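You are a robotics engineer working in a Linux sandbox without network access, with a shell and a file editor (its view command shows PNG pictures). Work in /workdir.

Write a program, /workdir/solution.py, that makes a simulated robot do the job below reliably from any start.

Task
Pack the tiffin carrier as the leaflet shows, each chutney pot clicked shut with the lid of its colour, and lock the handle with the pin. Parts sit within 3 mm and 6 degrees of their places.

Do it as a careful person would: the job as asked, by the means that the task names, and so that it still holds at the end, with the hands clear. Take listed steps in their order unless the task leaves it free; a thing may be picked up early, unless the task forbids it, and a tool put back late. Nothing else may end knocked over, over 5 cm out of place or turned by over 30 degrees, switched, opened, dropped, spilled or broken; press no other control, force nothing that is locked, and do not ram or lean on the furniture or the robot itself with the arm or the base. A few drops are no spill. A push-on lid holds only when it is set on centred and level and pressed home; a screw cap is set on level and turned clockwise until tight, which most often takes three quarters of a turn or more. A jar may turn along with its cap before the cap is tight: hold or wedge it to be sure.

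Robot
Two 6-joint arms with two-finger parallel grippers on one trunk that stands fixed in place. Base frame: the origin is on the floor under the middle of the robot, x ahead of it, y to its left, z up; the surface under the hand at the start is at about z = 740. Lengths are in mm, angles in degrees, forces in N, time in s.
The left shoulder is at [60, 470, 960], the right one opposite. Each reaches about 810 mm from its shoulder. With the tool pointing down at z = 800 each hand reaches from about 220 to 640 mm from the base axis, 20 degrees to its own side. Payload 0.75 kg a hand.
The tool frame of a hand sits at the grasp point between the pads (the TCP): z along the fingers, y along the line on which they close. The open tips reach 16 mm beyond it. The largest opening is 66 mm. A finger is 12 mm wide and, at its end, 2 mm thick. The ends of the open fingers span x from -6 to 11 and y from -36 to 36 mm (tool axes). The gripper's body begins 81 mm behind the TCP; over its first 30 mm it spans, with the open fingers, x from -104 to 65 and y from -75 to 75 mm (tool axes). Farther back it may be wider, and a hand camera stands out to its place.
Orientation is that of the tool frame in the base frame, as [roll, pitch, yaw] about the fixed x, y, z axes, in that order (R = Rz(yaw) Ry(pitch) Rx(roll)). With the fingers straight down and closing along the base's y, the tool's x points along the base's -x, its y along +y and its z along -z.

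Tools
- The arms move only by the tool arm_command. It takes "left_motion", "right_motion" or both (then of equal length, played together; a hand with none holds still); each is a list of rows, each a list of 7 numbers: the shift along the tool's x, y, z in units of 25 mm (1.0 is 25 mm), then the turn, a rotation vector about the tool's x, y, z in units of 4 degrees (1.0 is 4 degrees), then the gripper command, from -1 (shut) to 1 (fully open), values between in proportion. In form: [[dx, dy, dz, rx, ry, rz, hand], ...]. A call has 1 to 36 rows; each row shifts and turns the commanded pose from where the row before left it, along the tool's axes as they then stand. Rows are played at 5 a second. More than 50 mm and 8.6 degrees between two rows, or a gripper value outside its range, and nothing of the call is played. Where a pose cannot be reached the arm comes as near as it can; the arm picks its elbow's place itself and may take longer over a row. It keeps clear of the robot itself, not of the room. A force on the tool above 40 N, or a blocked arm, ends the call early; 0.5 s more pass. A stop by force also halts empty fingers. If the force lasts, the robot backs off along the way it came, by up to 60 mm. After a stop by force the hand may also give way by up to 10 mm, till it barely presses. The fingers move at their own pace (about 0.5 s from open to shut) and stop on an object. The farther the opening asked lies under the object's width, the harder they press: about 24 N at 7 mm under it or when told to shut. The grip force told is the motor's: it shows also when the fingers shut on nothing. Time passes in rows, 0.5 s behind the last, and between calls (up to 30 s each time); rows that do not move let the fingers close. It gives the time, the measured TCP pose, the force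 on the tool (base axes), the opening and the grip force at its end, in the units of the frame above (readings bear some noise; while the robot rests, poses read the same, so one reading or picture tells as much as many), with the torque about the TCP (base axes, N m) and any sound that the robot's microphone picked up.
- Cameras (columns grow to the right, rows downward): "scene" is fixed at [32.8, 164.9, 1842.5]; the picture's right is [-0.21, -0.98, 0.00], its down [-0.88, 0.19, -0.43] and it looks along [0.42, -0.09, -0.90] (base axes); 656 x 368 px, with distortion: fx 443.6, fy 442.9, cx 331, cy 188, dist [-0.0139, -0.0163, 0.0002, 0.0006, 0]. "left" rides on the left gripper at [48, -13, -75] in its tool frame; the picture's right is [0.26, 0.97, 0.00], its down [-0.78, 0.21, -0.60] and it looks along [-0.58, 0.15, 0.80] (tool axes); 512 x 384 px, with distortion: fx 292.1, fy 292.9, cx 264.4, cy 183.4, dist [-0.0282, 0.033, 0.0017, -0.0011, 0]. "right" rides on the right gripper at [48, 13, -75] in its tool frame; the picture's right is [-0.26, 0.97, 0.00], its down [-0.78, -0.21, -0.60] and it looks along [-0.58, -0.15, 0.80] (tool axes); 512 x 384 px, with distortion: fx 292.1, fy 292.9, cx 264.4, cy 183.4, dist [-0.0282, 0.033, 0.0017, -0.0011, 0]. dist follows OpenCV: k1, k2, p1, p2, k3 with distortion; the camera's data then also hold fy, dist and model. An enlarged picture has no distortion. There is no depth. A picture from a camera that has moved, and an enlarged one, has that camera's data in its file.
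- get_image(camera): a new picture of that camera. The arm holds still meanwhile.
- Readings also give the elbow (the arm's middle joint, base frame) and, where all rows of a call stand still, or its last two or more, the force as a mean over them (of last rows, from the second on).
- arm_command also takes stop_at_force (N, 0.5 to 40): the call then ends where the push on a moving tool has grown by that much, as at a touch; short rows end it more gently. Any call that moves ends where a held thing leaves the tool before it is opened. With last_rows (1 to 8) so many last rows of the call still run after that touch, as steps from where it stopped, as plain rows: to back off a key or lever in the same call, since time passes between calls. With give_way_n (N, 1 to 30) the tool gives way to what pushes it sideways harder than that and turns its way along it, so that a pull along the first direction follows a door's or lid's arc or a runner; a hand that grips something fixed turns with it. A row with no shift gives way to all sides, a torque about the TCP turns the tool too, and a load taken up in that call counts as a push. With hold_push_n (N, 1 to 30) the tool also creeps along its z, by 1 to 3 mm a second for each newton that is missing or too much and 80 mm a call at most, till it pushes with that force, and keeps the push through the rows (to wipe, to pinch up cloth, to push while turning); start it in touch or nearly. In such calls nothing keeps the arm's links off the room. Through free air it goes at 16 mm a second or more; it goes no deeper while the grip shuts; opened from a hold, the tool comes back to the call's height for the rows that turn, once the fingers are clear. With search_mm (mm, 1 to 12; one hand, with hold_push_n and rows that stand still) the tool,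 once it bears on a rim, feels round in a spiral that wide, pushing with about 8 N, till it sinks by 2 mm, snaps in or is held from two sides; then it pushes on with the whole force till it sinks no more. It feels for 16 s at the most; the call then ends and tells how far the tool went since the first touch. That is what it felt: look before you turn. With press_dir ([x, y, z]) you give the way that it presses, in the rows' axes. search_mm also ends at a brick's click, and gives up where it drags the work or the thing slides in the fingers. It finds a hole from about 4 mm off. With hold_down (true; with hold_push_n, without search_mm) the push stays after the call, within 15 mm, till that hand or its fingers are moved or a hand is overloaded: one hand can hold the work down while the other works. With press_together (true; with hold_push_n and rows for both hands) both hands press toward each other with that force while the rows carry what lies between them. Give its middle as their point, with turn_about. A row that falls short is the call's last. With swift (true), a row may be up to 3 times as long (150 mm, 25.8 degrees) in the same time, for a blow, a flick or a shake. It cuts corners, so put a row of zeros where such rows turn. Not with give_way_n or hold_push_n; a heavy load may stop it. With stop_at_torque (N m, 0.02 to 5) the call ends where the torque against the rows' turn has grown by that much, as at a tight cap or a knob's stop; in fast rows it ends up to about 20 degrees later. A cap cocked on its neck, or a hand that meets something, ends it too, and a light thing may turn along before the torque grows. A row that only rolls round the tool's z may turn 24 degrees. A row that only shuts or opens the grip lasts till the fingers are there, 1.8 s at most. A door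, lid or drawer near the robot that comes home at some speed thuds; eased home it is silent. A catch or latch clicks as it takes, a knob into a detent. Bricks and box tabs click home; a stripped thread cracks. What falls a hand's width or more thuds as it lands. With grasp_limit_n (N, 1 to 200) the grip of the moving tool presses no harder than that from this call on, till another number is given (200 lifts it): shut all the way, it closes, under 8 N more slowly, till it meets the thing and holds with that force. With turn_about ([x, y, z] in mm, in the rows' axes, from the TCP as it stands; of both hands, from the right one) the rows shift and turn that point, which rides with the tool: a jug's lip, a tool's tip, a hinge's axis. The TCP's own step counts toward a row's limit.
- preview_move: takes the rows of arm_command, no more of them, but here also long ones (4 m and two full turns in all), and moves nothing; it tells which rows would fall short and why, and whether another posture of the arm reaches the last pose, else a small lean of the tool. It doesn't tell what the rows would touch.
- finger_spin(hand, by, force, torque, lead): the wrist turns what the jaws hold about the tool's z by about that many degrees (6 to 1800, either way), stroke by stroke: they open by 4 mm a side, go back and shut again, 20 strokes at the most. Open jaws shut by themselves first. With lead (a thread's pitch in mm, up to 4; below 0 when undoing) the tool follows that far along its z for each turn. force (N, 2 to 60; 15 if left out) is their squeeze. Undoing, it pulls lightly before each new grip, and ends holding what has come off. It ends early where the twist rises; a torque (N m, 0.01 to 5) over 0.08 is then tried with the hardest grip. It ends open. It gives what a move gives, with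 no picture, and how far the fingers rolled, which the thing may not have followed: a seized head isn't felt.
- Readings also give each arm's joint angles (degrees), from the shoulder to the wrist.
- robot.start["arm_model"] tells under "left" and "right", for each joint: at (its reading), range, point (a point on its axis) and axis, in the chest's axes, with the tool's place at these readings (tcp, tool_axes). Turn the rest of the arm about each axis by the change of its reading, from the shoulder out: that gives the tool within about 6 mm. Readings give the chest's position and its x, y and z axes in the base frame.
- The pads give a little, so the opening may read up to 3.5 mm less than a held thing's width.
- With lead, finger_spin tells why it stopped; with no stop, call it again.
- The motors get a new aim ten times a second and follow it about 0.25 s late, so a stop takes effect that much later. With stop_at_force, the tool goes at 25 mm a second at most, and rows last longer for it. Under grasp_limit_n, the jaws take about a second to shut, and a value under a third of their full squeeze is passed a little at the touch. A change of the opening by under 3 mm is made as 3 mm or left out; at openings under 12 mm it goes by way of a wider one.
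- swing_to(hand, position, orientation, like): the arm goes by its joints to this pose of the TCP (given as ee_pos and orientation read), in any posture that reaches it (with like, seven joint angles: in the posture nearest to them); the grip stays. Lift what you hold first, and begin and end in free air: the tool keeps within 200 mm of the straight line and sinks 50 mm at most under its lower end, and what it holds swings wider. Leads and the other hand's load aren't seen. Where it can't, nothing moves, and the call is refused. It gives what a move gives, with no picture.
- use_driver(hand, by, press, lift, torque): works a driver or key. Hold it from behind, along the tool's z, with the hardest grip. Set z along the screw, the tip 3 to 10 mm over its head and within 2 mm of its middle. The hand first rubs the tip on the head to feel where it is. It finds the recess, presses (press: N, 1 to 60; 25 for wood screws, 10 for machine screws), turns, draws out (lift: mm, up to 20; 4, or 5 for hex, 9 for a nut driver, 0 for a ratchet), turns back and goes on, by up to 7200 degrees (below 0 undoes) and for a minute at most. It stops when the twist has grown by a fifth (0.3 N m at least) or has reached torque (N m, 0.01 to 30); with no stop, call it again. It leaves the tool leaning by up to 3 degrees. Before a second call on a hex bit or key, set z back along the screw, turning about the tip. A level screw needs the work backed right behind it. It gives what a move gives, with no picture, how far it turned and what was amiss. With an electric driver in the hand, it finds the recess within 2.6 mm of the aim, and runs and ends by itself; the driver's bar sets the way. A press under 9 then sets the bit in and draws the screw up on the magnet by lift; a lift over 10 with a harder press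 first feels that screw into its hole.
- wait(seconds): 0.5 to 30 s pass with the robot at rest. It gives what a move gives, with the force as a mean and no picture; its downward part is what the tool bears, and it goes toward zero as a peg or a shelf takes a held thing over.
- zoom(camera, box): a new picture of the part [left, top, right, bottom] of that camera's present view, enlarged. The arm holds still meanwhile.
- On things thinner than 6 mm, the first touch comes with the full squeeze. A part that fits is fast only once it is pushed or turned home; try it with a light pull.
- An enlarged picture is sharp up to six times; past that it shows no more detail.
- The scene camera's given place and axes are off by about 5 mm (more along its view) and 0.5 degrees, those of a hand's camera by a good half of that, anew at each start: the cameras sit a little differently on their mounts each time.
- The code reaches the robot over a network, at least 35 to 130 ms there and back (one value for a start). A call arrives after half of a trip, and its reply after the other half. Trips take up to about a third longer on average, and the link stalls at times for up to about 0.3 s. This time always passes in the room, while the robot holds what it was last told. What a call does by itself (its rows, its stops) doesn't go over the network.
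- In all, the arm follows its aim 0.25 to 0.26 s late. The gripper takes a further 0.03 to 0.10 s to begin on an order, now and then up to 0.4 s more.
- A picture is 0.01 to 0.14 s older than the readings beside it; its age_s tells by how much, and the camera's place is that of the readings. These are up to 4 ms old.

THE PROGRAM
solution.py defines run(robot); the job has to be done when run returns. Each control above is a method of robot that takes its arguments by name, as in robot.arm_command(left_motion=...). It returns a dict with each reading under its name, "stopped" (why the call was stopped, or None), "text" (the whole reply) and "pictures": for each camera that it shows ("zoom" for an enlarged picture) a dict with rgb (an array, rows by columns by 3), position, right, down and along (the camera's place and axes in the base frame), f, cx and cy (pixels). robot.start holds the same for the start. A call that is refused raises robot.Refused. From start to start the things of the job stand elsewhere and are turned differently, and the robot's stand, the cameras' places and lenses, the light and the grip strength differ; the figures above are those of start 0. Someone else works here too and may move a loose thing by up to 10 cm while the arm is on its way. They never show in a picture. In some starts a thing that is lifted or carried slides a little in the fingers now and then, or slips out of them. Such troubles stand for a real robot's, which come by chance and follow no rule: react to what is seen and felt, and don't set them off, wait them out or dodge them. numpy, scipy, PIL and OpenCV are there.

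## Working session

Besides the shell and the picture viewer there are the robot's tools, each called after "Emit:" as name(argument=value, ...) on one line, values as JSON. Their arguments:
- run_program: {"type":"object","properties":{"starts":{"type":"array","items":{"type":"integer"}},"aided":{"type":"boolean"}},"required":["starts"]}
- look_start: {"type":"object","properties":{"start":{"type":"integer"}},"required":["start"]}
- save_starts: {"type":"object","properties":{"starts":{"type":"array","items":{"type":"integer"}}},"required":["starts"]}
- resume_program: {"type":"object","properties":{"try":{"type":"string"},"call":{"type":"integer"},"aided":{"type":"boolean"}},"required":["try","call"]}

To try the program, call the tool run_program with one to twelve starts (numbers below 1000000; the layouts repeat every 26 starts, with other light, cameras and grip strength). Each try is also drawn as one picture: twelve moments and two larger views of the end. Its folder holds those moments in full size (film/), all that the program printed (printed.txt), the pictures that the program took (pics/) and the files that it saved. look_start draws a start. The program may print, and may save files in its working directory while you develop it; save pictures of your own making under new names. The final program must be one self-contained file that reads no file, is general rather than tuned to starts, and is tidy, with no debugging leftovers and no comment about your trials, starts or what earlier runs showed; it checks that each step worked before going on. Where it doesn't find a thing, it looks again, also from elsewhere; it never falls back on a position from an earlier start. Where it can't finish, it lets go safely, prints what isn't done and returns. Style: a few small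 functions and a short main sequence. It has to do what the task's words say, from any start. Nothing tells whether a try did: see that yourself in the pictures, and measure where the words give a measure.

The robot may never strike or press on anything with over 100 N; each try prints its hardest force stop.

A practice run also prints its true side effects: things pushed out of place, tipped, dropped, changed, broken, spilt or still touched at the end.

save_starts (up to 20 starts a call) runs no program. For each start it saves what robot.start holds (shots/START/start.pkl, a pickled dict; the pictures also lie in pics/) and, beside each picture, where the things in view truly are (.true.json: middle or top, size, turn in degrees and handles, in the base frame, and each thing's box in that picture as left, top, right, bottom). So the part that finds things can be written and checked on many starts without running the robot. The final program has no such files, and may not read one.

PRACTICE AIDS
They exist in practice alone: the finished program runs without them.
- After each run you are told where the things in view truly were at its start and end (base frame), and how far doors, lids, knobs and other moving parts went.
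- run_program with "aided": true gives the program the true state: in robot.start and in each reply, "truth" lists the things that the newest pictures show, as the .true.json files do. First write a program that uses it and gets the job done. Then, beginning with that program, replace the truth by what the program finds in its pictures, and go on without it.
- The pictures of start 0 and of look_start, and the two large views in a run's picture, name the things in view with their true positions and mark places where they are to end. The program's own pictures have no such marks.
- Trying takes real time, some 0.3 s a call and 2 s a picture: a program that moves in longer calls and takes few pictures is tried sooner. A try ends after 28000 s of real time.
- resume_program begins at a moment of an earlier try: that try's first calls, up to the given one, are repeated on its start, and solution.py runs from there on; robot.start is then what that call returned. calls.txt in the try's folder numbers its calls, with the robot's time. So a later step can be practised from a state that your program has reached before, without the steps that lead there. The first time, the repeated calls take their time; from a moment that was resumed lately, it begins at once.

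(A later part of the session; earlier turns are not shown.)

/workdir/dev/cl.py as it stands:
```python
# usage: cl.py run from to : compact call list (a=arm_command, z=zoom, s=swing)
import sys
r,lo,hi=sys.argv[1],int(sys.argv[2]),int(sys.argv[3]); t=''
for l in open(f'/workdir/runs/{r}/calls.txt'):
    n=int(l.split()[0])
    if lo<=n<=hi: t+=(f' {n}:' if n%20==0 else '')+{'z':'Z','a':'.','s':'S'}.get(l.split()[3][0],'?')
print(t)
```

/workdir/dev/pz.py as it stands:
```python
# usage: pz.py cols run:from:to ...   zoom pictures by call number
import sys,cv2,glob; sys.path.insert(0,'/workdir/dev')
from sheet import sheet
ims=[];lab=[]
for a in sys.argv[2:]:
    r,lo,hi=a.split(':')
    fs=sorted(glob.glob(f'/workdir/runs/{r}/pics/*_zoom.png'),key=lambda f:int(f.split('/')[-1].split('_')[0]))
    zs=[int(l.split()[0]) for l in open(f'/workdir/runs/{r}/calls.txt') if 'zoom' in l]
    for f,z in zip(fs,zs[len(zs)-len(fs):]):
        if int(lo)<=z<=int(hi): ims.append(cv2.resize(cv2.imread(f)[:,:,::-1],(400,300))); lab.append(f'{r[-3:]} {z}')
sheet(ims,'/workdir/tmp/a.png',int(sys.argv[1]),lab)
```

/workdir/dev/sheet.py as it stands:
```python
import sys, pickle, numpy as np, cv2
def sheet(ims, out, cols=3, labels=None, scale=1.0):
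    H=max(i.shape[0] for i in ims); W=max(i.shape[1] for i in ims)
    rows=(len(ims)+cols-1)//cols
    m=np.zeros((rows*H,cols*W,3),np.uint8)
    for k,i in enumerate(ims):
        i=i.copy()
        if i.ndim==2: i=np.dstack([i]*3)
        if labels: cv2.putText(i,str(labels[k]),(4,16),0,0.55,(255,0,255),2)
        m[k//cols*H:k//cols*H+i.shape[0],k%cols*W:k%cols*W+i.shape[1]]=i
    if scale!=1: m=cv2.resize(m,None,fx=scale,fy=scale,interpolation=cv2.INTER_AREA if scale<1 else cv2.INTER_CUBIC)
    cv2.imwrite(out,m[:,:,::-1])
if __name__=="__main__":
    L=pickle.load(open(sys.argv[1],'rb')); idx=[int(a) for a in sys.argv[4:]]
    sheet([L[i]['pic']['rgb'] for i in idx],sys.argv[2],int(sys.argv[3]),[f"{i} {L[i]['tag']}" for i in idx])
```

View /workdir/tmp/a48.png

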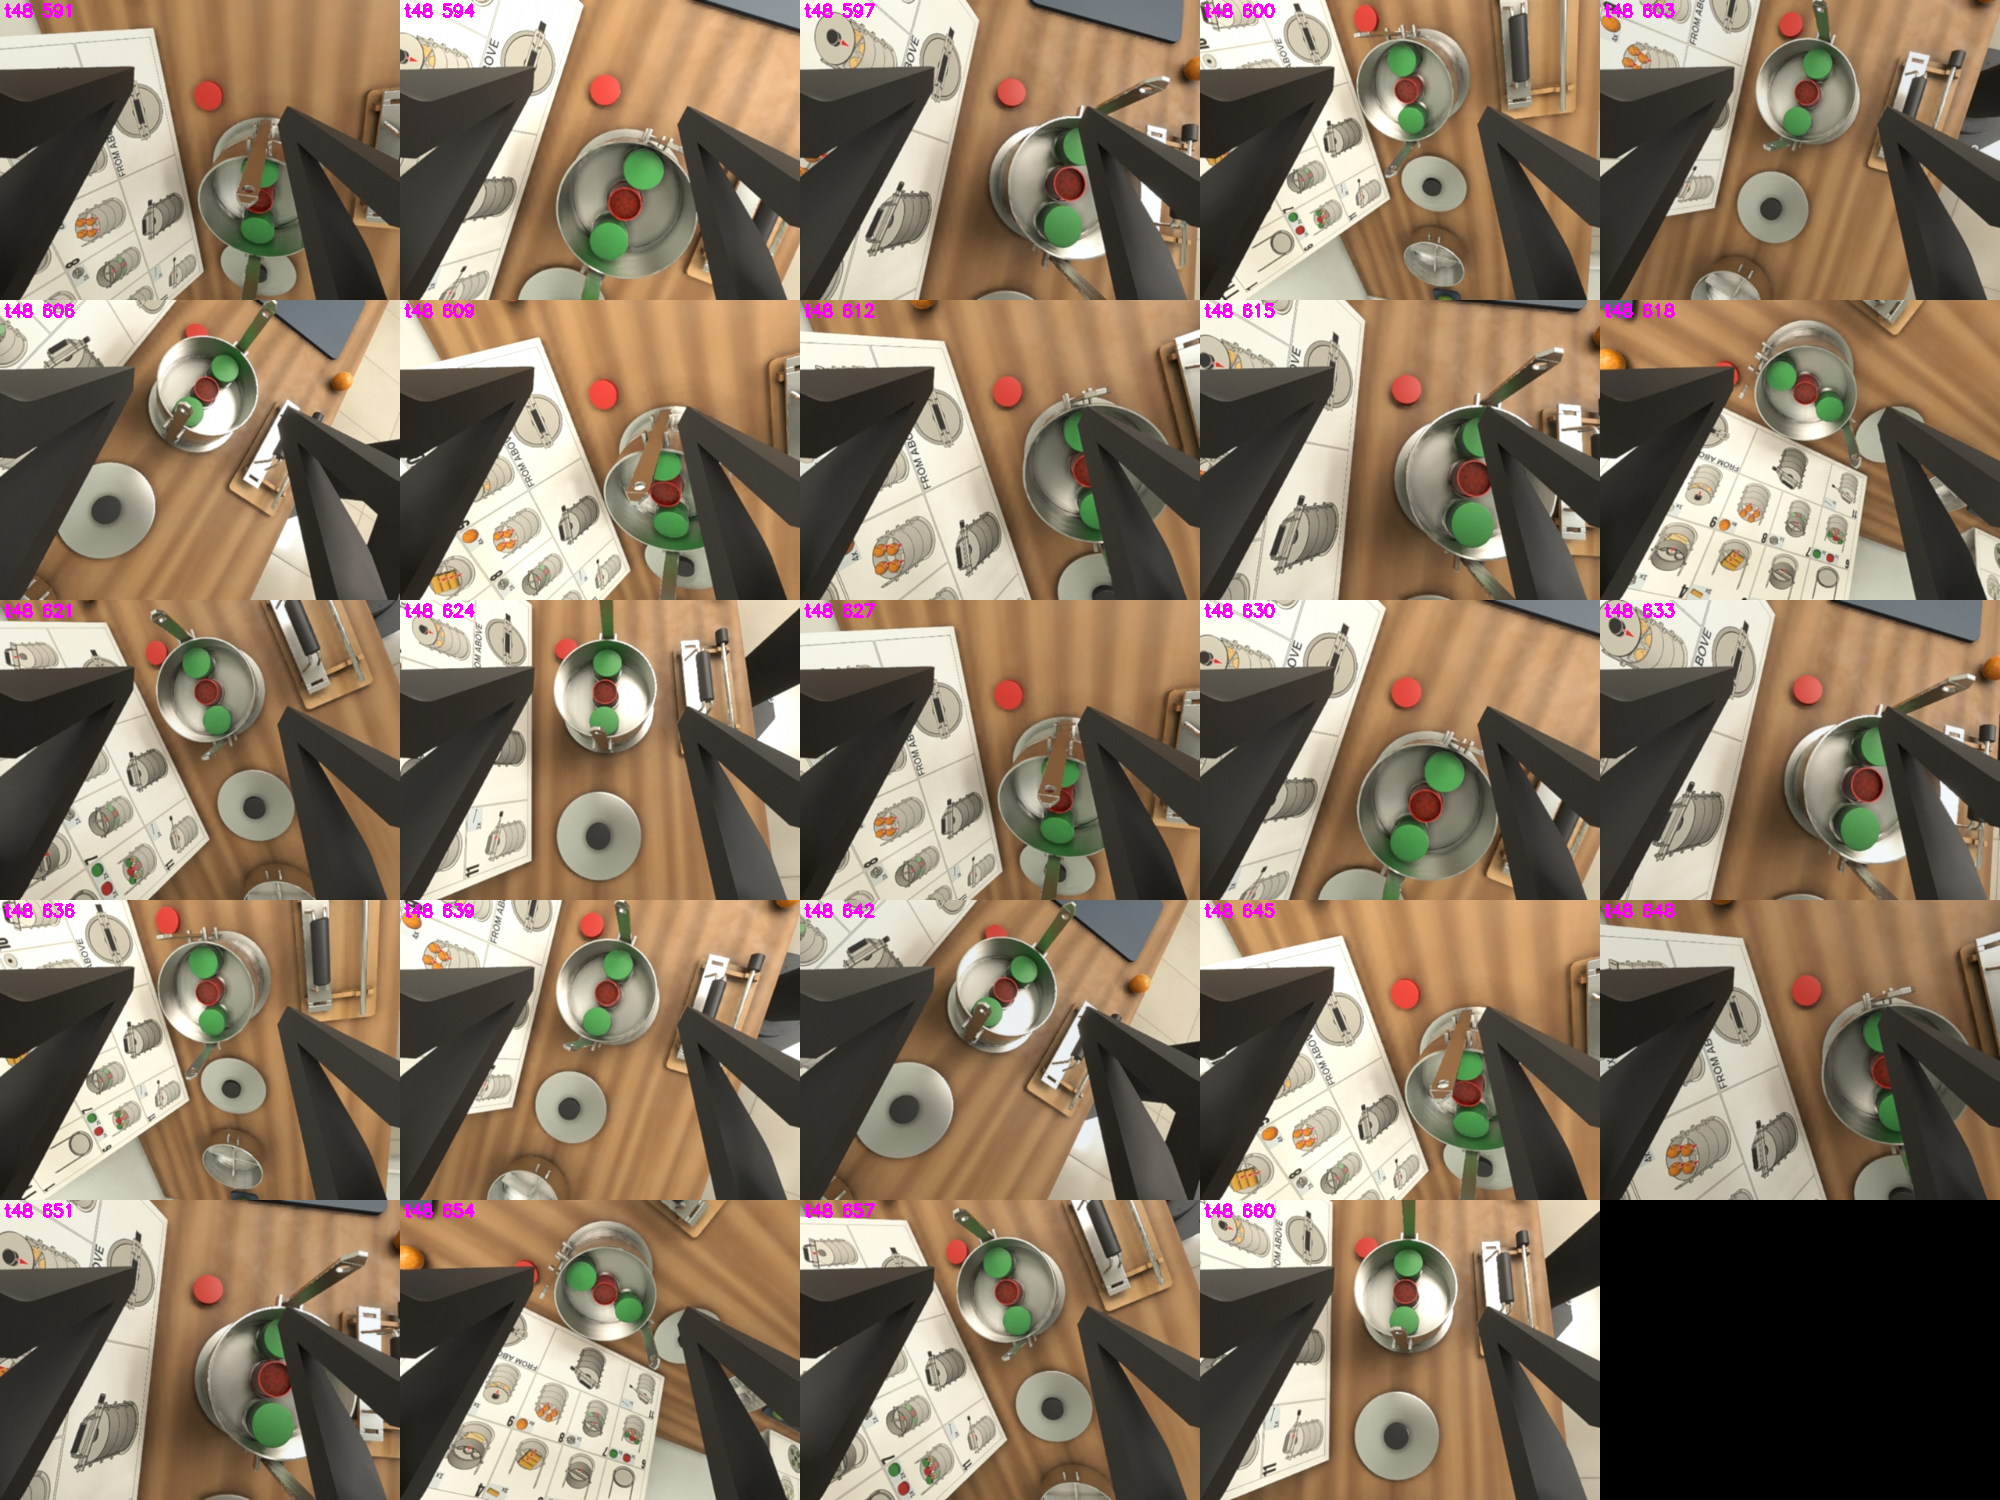

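View /workdir/tmp/a42.png

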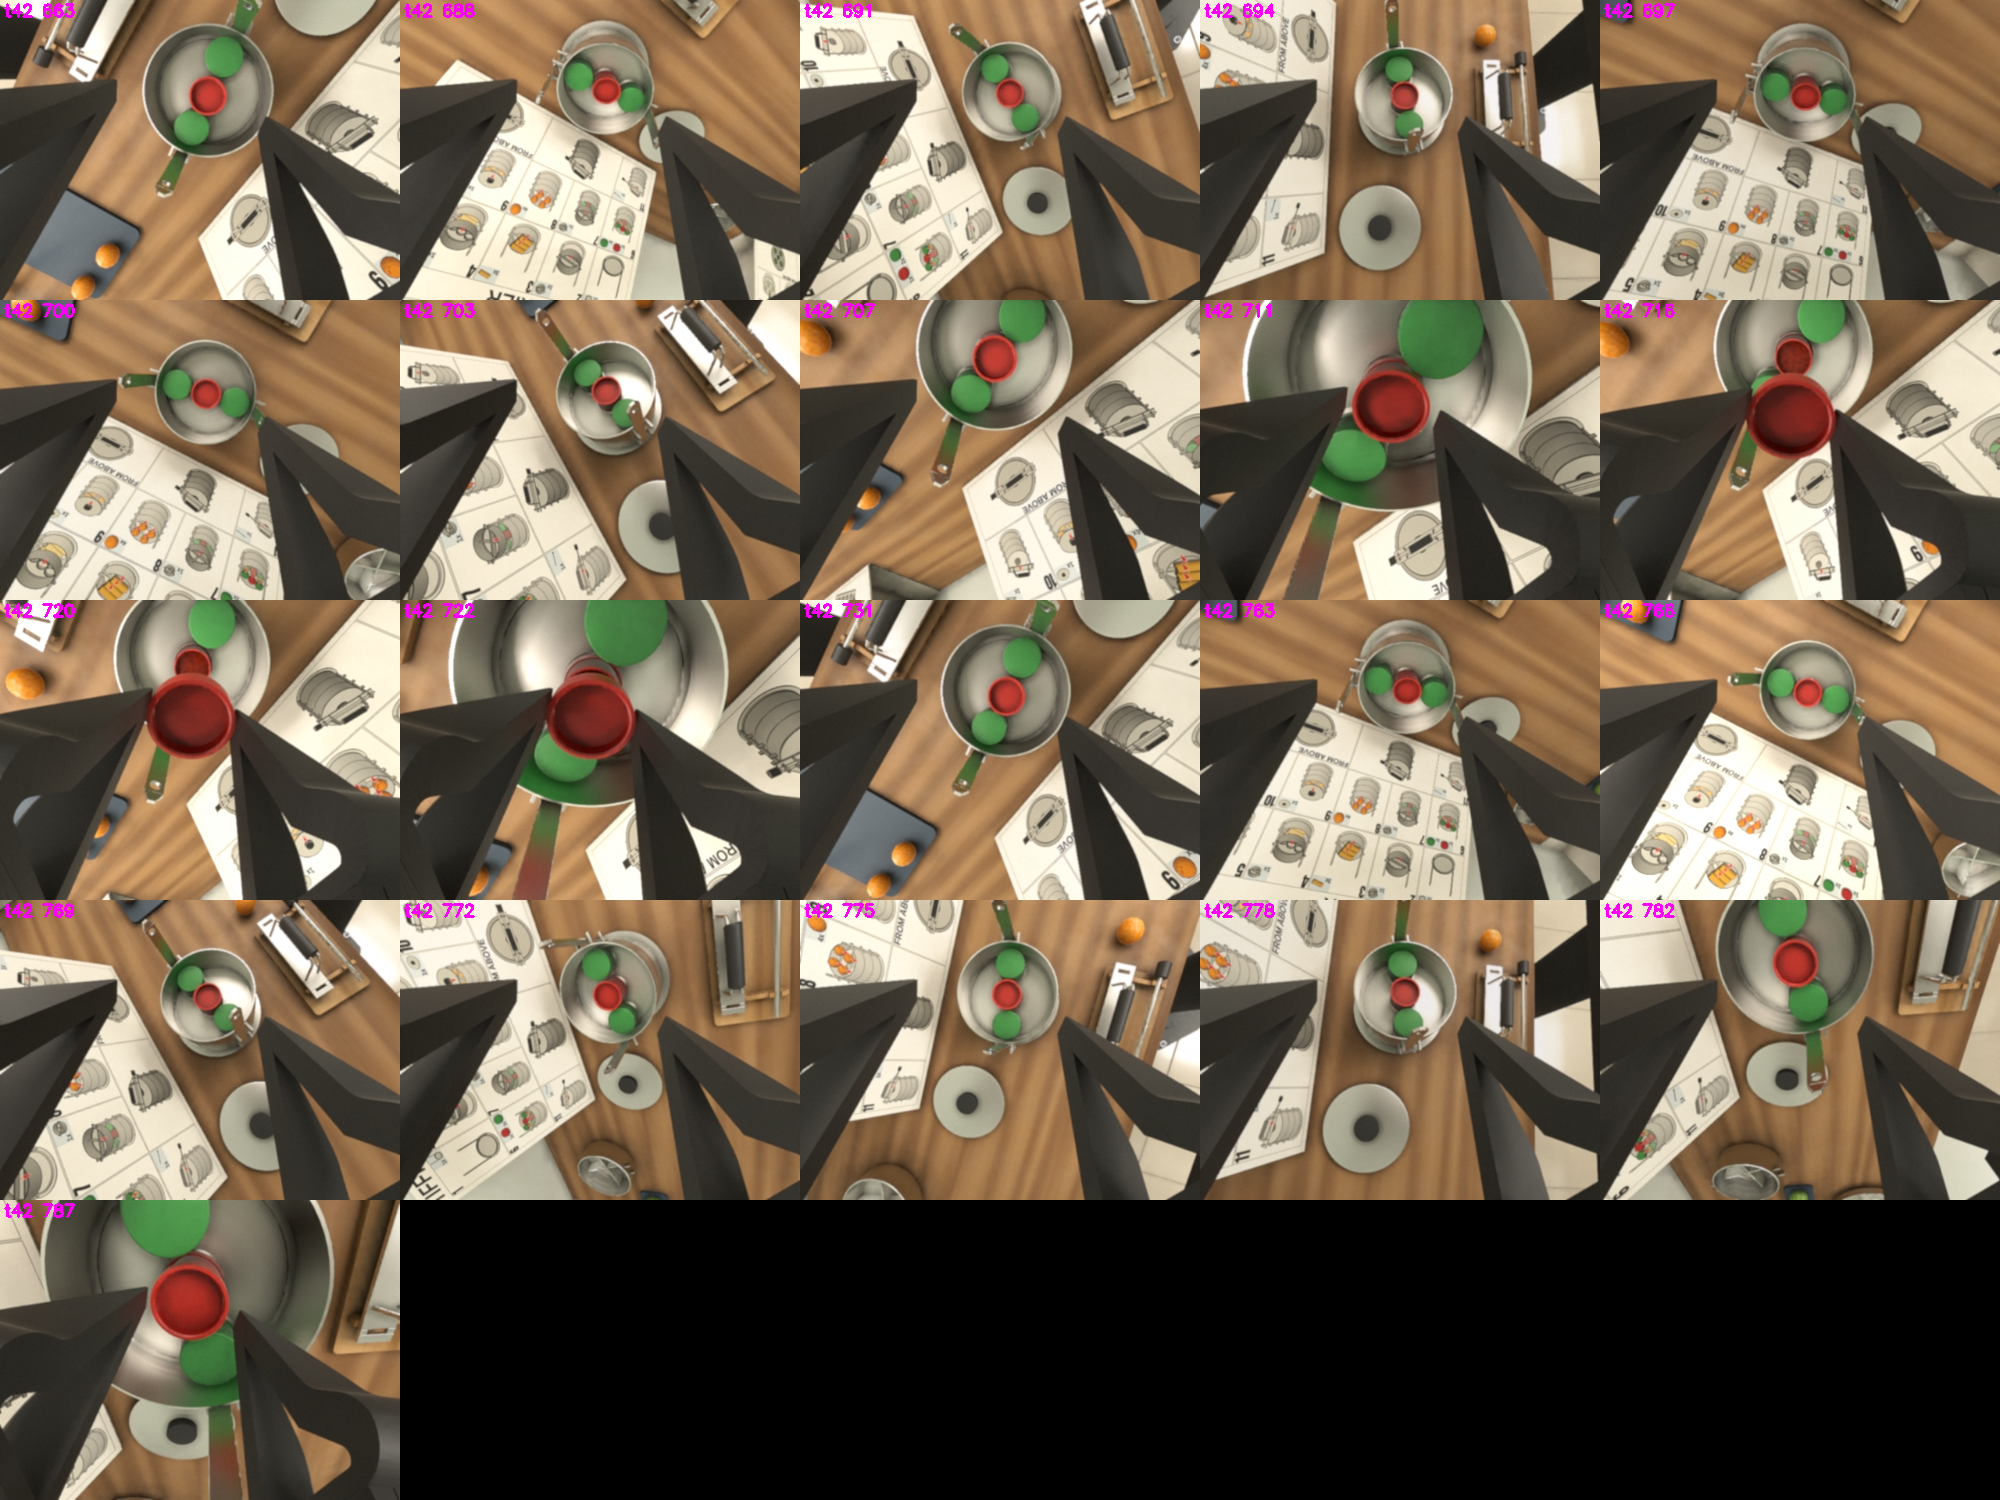

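```bash
cd /workdir; cat tmp/r1.txt; python3 dev/cl.py 037_start48 440 560;python3 dev/cl.py 037_start42 540 665; python3 dev/pz.py 5 037_start48:505:542 037_start42:590:655 037_start25:795:815; for s in 23 24 25 34 36 39 41 42 44 48; do grep -n "left the tool\|stopped" runs/037_start$s/calls.txt | head -3; done
```

```text
 440:.......Z...S.Z....Z. 460:...Z.S.Z.....Z...S.Z 480:...Z.....Z.S.Z.Z.... 500:...Z...S............ 520:.Z.S.Z...Z....Z..Z.. 540:Z..Z..Z..Z..Z..Z..Z. 560:.
 540:......Z..Z..Z..Z..Z. 560:.Z.S.Z..Z....Z.S.Z.Z 580:.........Z..S....... 600:...................Z 620:..Z..Z..Z..Z..Z.S.Z. 640:...Z....Z.S.Z.Z..... 660:...Z..
```

View /workdir/tmp/a.png

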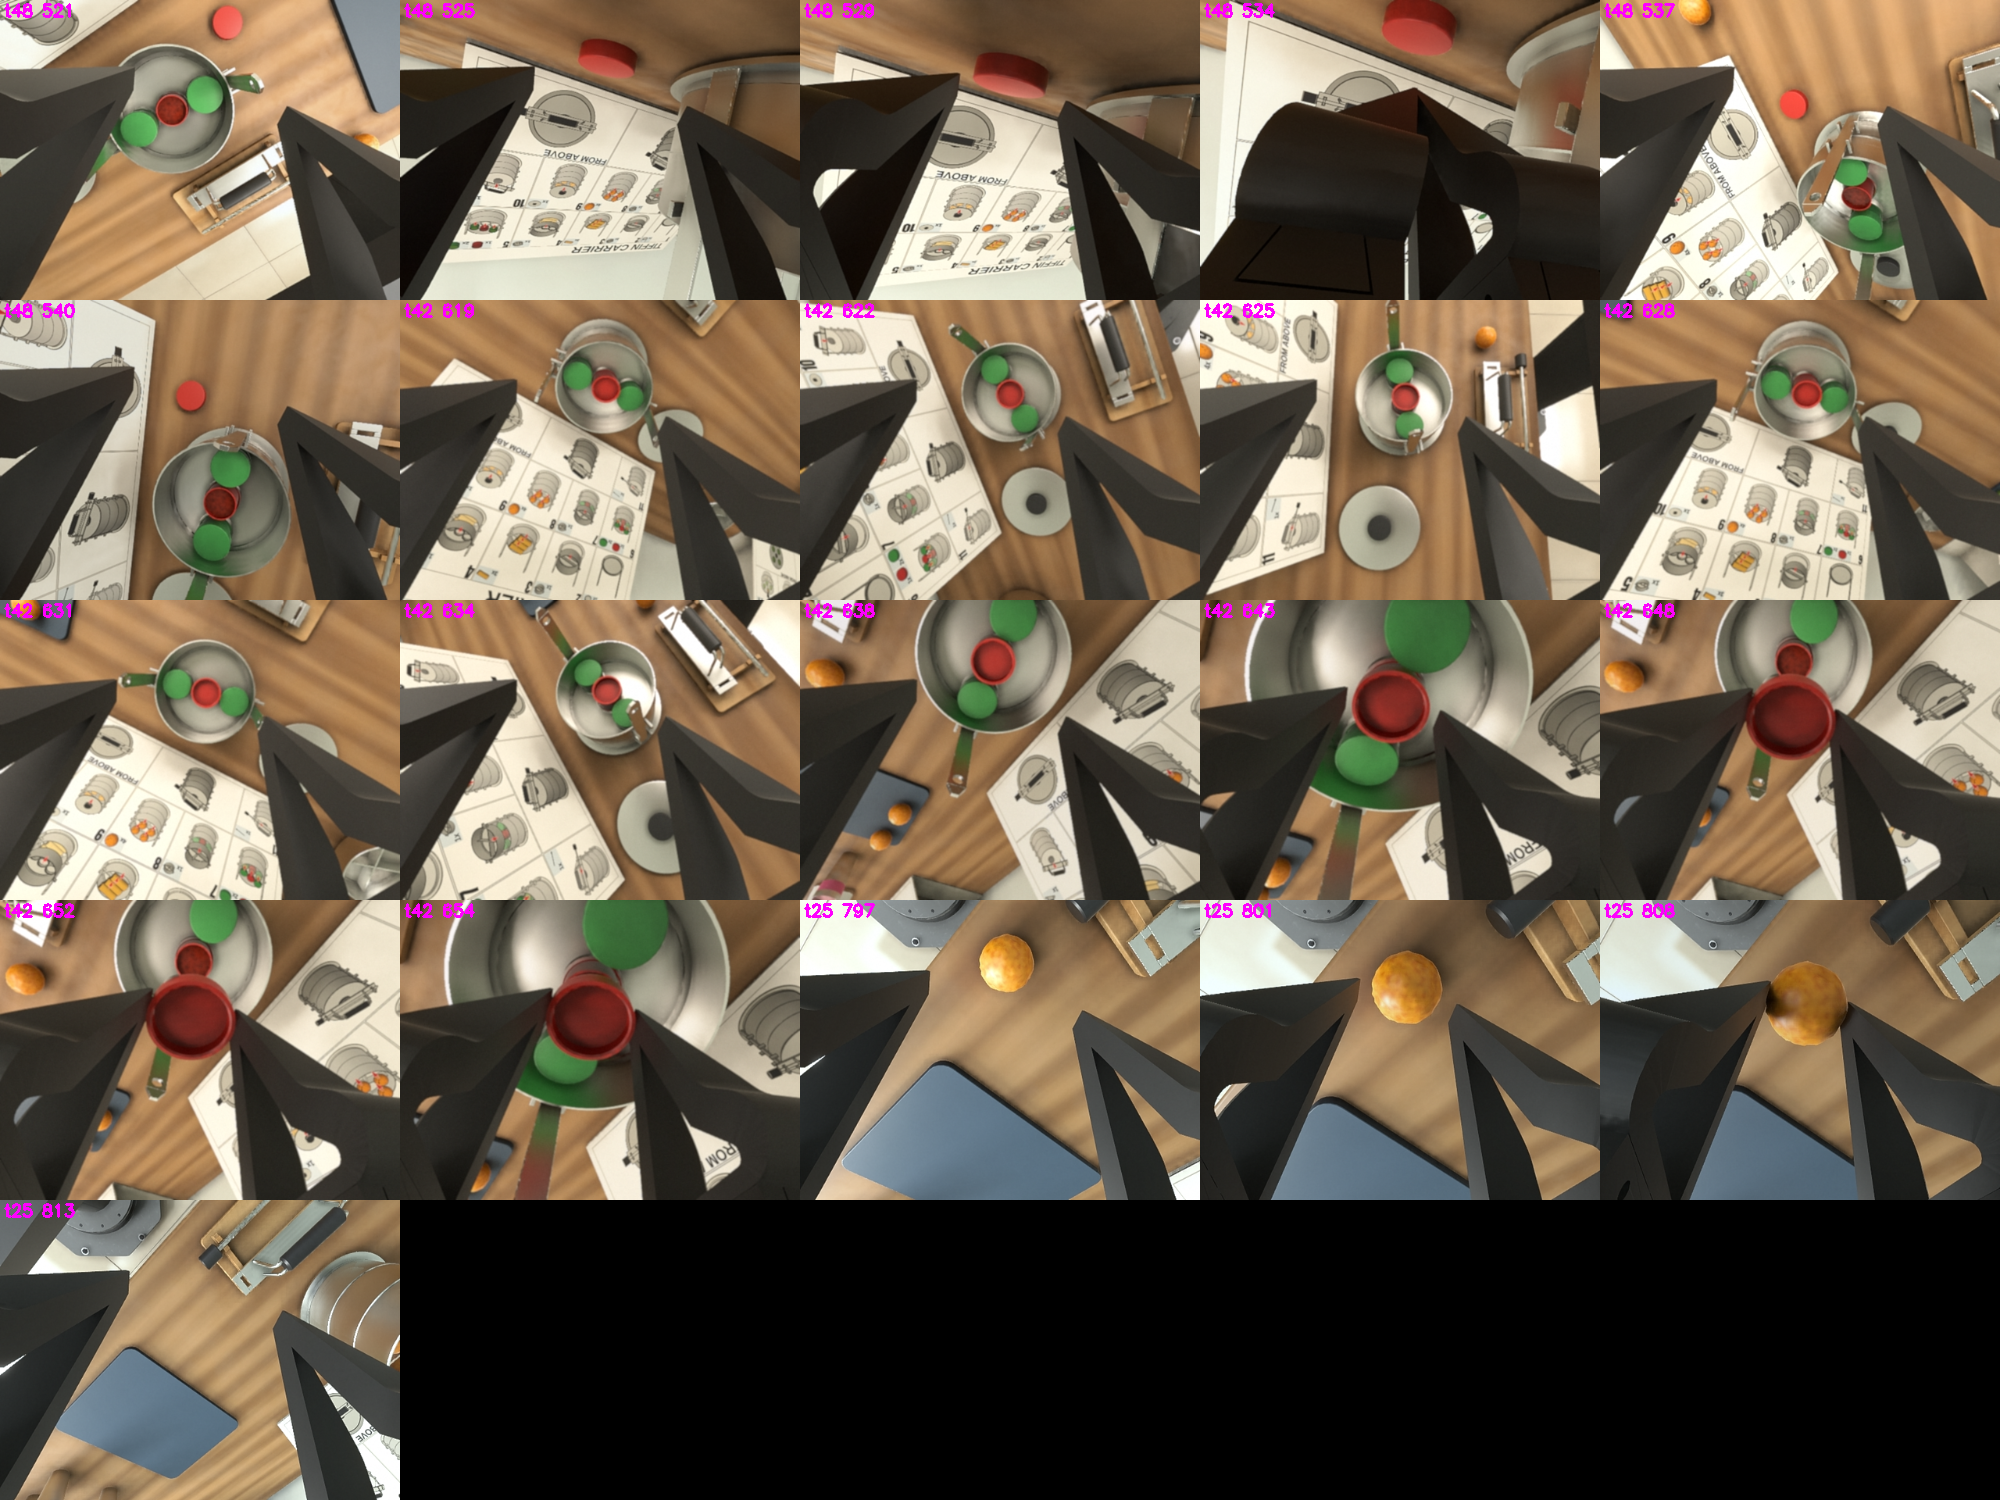

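```bash
cd /workdir; cat tmp/r1.txt; for f in runs/*/notes.txt; do awk -v f=$f '/PLAN/{p=$0} /left the tool/{print substr(f,6,12), substr(p,1,60), "|", substr($0,1,75)}' $f; done 2>/dev/null | cut -c1-170 | head -40; grep -l "left the tool" runs/*/printed.txt | wc -l; ls runs/*/printed.txt | wc -l; grep -c "left the tool" runs/03[47]*/printed.txt | tr '\n' ' '; cat runs/037_start25/pics/$(ls runs/037_start25/pics | grep json | tail -1) | head -c 600
```

```text
037_start48 [555.53 234.03] 80.80621849046838 []
037_start23 [480.03 151.27] 90.75913553303745 []
013_start8/n [69] PLAN ribbed tin left 0.05 [-0.  0.] 0.00 [480.3 244.1 7 | [85] TROUBLE the left arm stopped: stopped in row 4 (left hand): the held t
019_start5/n [414] PLAN green lid right 0.41 l-30 t0 d0 [550.7  -2.9 740. | [431] PRINT the right arm stopped: stopped in row 6 (right hand): the held 
022_start9/n [69] PLAN ribbed tin left 0.05 l0 t0 d0 [371.5 329.7 740. ]  | [85] PRINT the left arm stopped: stopped in row 6 (left hand): the held thi
023_start2/n [69] PLAN ribbed tin left 0.05 l0 t0 d0 [358.9 260.4 740. ]  | [84] PRINT the left arm stopped: stopped in row 4 (left hand): the held thi
023_start2/n [102] PLAN ribbed tin left 0.06 l0 t0 d0 [336.4 278.2 741.2] | [117] PRINT the left arm stopped: stopped in row 5 (left hand): the held th
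023_start3/n [69] PLAN ribbed tin left 0.05 l0 t0 d0 [362.6 367.4 739.9]  | [95] PRINT the left arm stopped: stopped in row 13 (left hand): the held th
023_start3/n [868] PLAN laddoo left 0.35 l-10 t0 d4 [296.5  21.5 757.3] - | [885] PRINT the left arm stopped: stopped in row 4 (left hand): the held th
023_start3/n [956] PLAN laddoo left 0.35 l-10 t0 d4 [295.   21.9 756.7] - | [967] PRINT the left arm stopped: stopped in row 6 (left hand): the held th
023_start6/n [125] PLAN cheela roll left 0.76 l-8 t0 d14 [289.4 -14.  754 | [140] PRINT the left arm stopped: stopped in row 5 (left hand): the held th
023_start6/n [1016] PLAN laddoo left 0.36 l-10 t0 d4 [280.4  -3.7 758.6]  | [1039] PRINT the left arm stopped: stopped in row 8 (left hand): the held t
023_start6/n [1152] PLAN laddoo left 0.36 l-10 t0 d4 [277.3  -1.8 758.1]  | [1176] PRINT the left arm stopped: stopped in row 4 (left hand): the held t
023_start6/n [1243] PLAN laddoo left 0.36 l-10 t0 d4 [463.6 133.7 873.4]  | [1265] PRINT the left arm stopped: stopped in row 7 (left hand): the held t
023_start6/n [1243] PLAN laddoo left 0.36 l-10 t0 d4 [463.6 133.7 873.4]  | [1271] PRINT the left arm stopped: stopped in row 5 (left hand): the held t
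023_start6/n [1484] PLAN laddoo left 0.37 l-10 t0 d4 [256.9 -45.8 758.4]  | [1506] PRINT the left arm stopped: stopped in row 4 (left hand): the held t
023_start9/n [69] PLAN ribbed tin left 0.05 l0 t0 d0 [372.3 329.1 739.9]  | [84] PRINT the left arm stopped: stopped in row 6 (left hand): the held thi
023_start9/n [316] PLAN three-well tin left 0.05 l0 t0 d0 [356.2 524.9 74 | [331] PRINT the left arm stopped: stopped in row 5 (left hand): the held th
023_start9/n [954] PLAN laddoo right 0.11 l-10 t0 d1 [ 628.5 -319.5  757. | [971] PRINT the right arm stopped: stopped in row 3 (right hand): the held 
025_start11/ [337] PLAN green pot left 0.22 l20 t0 d0 [504.6  29.1 739.1] | [351] PRINT the left arm stopped: stopped in row 5 (left hand): the held th
025_start3/n [69] PLAN ribbed tin left 0.05 l0 t0 d0 [362.5 367.4 739.8]  | [89] PRINT the left arm stopped: stopped in row 8 (left hand): the held thi
025_start3/n [565] PLAN three-well tin left 0.05 l0 t0 d0 [332.2 549.1 74 | [589] PRINT the left arm stopped: stopped in row 12 (left hand): the held t
025_start4/n [842] PLAN laddoo left 0.50 l15 t0 d8 [349.9 -86.1 759.2] -> | [896] PRINT the left arm stopped: stopped in row 8 (left hand): the held th
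025_start4/n [842] PLAN laddoo left 0.50 l15 t0 d8 [349.9 -86.1 759.2] -> | [935] PRINT the left arm stopped: stopped in row 15 (left hand): the held t
025_start4/n [842] PLAN laddoo left 0.50 l15 t0 d8 [349.9 -86.1 759.2] -> | [968] PRINT the left arm stopped: stopped in row 22 (left hand): the held t
028_start33/ [227] PLAN tiffin lid left 0.06 l0 t0 d0 [502.1 304.1 740. ] | [239] PRINT the left arm stopped: stopped in row 4 (left hand): the held th
029_start78/ [944] PLAN laddoo right 0.07 l-5 t0 d1 [ 548.5 -307.1  764.9 | [957] PRINT the right arm stopped: stopped in row 5 (right hand): the held 
029_start80/ [369] PLAN green pot left 0.33 l15 t0 d0 [372.5 -74.8 739.5] | [383] PRINT the left arm stopped: stopped in row 5 (left hand): the held th
029_start80/ [850] PLAN laddoo right 0.07 l-5 t0 d1 [ 335.4 -308.7  765.2 | [864] PRINT the right arm stopped: stopped in row 5 (right hand): the held 
029_start84/ [69] PLAN ribbed tin left 0.05 l0 t0 d0 [337.6 327.9 739.9]  | [86] PRINT the left arm stopped: stopped in row 6 (left hand): the held thi
029_start86/ [793] PLAN laddoo left 0.39 l-10 t0 d8 [301.2  77.9 758.2] - | [807] PRINT the left arm stopped: stopped in row 5 (left hand): the held th
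029_start86/ [907] PLAN handle left 0.05 l-5 t10 d0 [344.8 217.7 760.8] - | [919] PRINT the left arm stopped: stopped in row 5 (left hand): the held th
029_start87/ [275] PLAN cheela roll left 0.91 l-8 t0 d14 [289.6 -82.  753 | [292] PRINT the left arm stopped: stopped in row 9 (left hand): the held th
029_start90/ [69] PLAN ribbed tin left 0.06 l0 t0 d0 [415.7 308.2 740.1]  | [84] PRINT the left arm stopped: stopped in row 4 (left hand): the held thi
032_start134 [573] PLAN green lid left 0.53 l35 t0 d0 [501.6 -50.7 740.5] | [594] PRINT the left arm stopped: stopped in row 29 (left hand): the held t
032_start137 [906] PLAN laddoo right 0.33 l-28 t20 d1 [ 701.  -184.8  757 | [924] PRINT the right arm stopped: stopped in row 5 (right hand): the held 
033_start137  | [260] PRINT the left arm stopped: stopped in row 4 (left hand): the held th
035_start174 [934] PLAN pin right 0.14 l15 t0 d0 [289.7 171.7 763.3] -> [ | [974] PRINT the right arm stopped: stopped in row 26 (right hand): the held
8
142
runs/034_start13/printed.txt:1 runs/034_start14/printed.txt:0 runs/034_start15/printed.txt:0 runs/034_start16/printed.txt:1 runs/034_start17/printed.txt:0 runs/034_start18/printed.txt:2 runs/034_start19/printed.txt:0 runs/034_start20/printed.txt:1 runs/034_start21/printed.txt:0 runs/034_start22/printed.txt:0 runs/037_start23/printed.txt:0 runs/037_start24/printed.txt:1 runs/037_start25/printed.txt:1 runs/037_start34/printed.txt:0 runs/037_start36/printed.txt:0 runs/037_start39/printed.txt:0 runs/037_start41/printed.txt:1 runs/037_start42/printed.txt:1 runs/037_start44/printed.txt:0 runs/037_start48/printed.txt:0 {"position": [311.9, 90.2, 1127.1], "right": [-0.2046, -0.9439, 0.2593], "down": [-0.9348, 0.1099, -0.3377], "along": [0.2903, -0.3114, -0.9048], "f": 291.2, "cx": 263.3,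 "cy": 183.9, "age_s": 0.094}
```

```bash
cd /workdir; python3 dev/cl.py 037_start42 400 560; python3 dev/pz.py 6 037_start42:470:552; cp tmp/a.png tmp/a42.png; sed -n 30,80p dev/h.py
```

```text
 400:.Z..Z....Z.S.Z.Z.... 420:...Z...S............ 440:........Z...S.Z..Z.. 460:.....Z.S...Z..Z..Z.. 480:Z..Z..Z.S.Z...Z....Z 500:.S.Z.Z.........Z..S. 520:.................... 540:......Z..Z..Z..Z..Z. 560:.

def draw(v,things,scale=1,crop=None):
    im=cv2.resize(v.rgb,None,fx=scale,fy=scale,interpolation=cv2.INTER_CUBIC) if scale!=1 else v.rgb.copy()
    for sh,T in things:
        m=edge_marks(v,sh,T,2.0); near=2*sh.slack+max(.25,.7*v.pixel(carry(T,sh.middle)))
        for a,r in zip(v.project(carry(T,m[:,:3])),m):
            cv2.circle(im,tuple(np.round(((a+.5)*scale-.5)*16).astype(int)),16,(0,255,255) if r[8] and abs(r[7])<near else (255,0,255),-1,cv2.LINE_AA,4)
    return im

def loadw(st,run='012'):
    D=pickle.load(open(f'/workdir/runs/{run}_start{st}/survey.pkl','rb'))
    class R: start=D['start']
    w=World(R); restore(w,pickle.load(open(f'/workdir/runs/{run}_start{st}/world.pkl','rb'))); return w
def state(w): return dict(cal=[a.calibration for a in w.arms],things=[(t.pose,t.packed) for t in w.things],clutter=w.clutter,ground=w.ground)
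def restore(w,s):
    for a,c in zip(w.arms,s['cal']): a.calibration=c
    for t,(p,k) in zip(w.things,s["things"]): t.pose,t.packed=p,k or t.shape is CARRIER
    w.clutter,w.ground=s['clutter'],s['ground']
def topmap(w,s=0.5):
    im=np.full((int(760*s),int(1440*s),3),255,np.uint8); px=lambda p:(int((800-p[1])*s),int((920-p[0])*s))
    for p in w.ground: cv2.circle(im,px(p),1,(240,220,190),-1)
    O=w.obstacles()
    for p in O[np.argsort(O[:,2])]:
        c=cv2.applyColorMap(np.uint8([[np.clip((p[2]+p[3]-740)*1.3,0,255)]]),cv2.COLORMAP_JET)[0,0][::-1].tolist()
        cv2.circle(im,px(p),max(1,int(p[3]*s)),c,-1)
    return im
def use(name): exec(open(f'/workdir/dev/{name}.py').read().split('\nif __name__')[0],globals())
def loadck(run,ck=None):
    class R: start=pickle.load(open('/workdir/shots/0/start.pkl','rb'))
    fs=sorted(glob.glob(f'/workdir/runs/{run}/ck_*.pkl')); s=pickle.load(open(fs[0] if ck is None else f'/workdir/runs/{run}/ck_{ck:04d}.pkl','rb'))
    w=World(R); restore(w,s); return w
def layout(st):
    return loadck({3:'022_start3',6:'022_start6',7:'022_start7',9:'022_start9',12:'022_start12'}[st]) if st in(3,6,7,9,12) else loadw(st) if st<13 else loadck(sorted(glob.glob(f'/workdir/runs/*_start{st}'))[0].split('/')[-1])
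import json
def resurvey(run):
    """world with the checkpoint's calibration and the survey's views rebuilt from the saved pictures"""
    w=loadck(run); V=[]
    for k,f in enumerate(sorted(glob.glob(f'/workdir/runs/{run}/pics/*_zoom.png'))[:32]):
        j=json.load(open(f[:-3]+'json')); arm=w.arms[k//16]
        C=frame(j['position'],j['along'],j['right']); T=C@inv(arm.mount); T[:3,3]-=arm.shoulder
        arm.q=inverse(T); arm.opening=66.0; V.append(View(arm,dict(rgb=np.ascontiguousarray(cv2.imread(f)[:,:,::-1]),f=j['f'],cx=j['cx'],cy=j['cy'])))
    return w,V
def views_at(run,w,a,b):
    M=pickle.load(open(f'/workdir/runs/{run}/log.pkl','rb'))['moves']
    fs=sorted(glob.glob(f'/workdir/runs/{run}/pics/*_zoom.png'),key=lambda f:int(f.split('/')[-1].split('_')[0]))
    zs=[int(l.split()[0]) for l in open(f'/workdir/runs/{run}/calls.txt') if 'zoom' in l]; V=[]
    for f,z in zip(fs,zs[len(zs)-len(fs):]):
        if a<=z<=b:
            m=[m for m in M if m['n']<z][-1]; arm=w.arms[m['side']<0]; arm.q=m['q']; arm.opening=66.; j=json.load(open(f[:-3]+'json'))
            V.append(View(arm,dict(rgb=np.ascontiguousarray(cv2.imread(f)[:,:,::-1]),f=j['f'],cx=j['cx'],cy=j['cy'])))
    return V
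```

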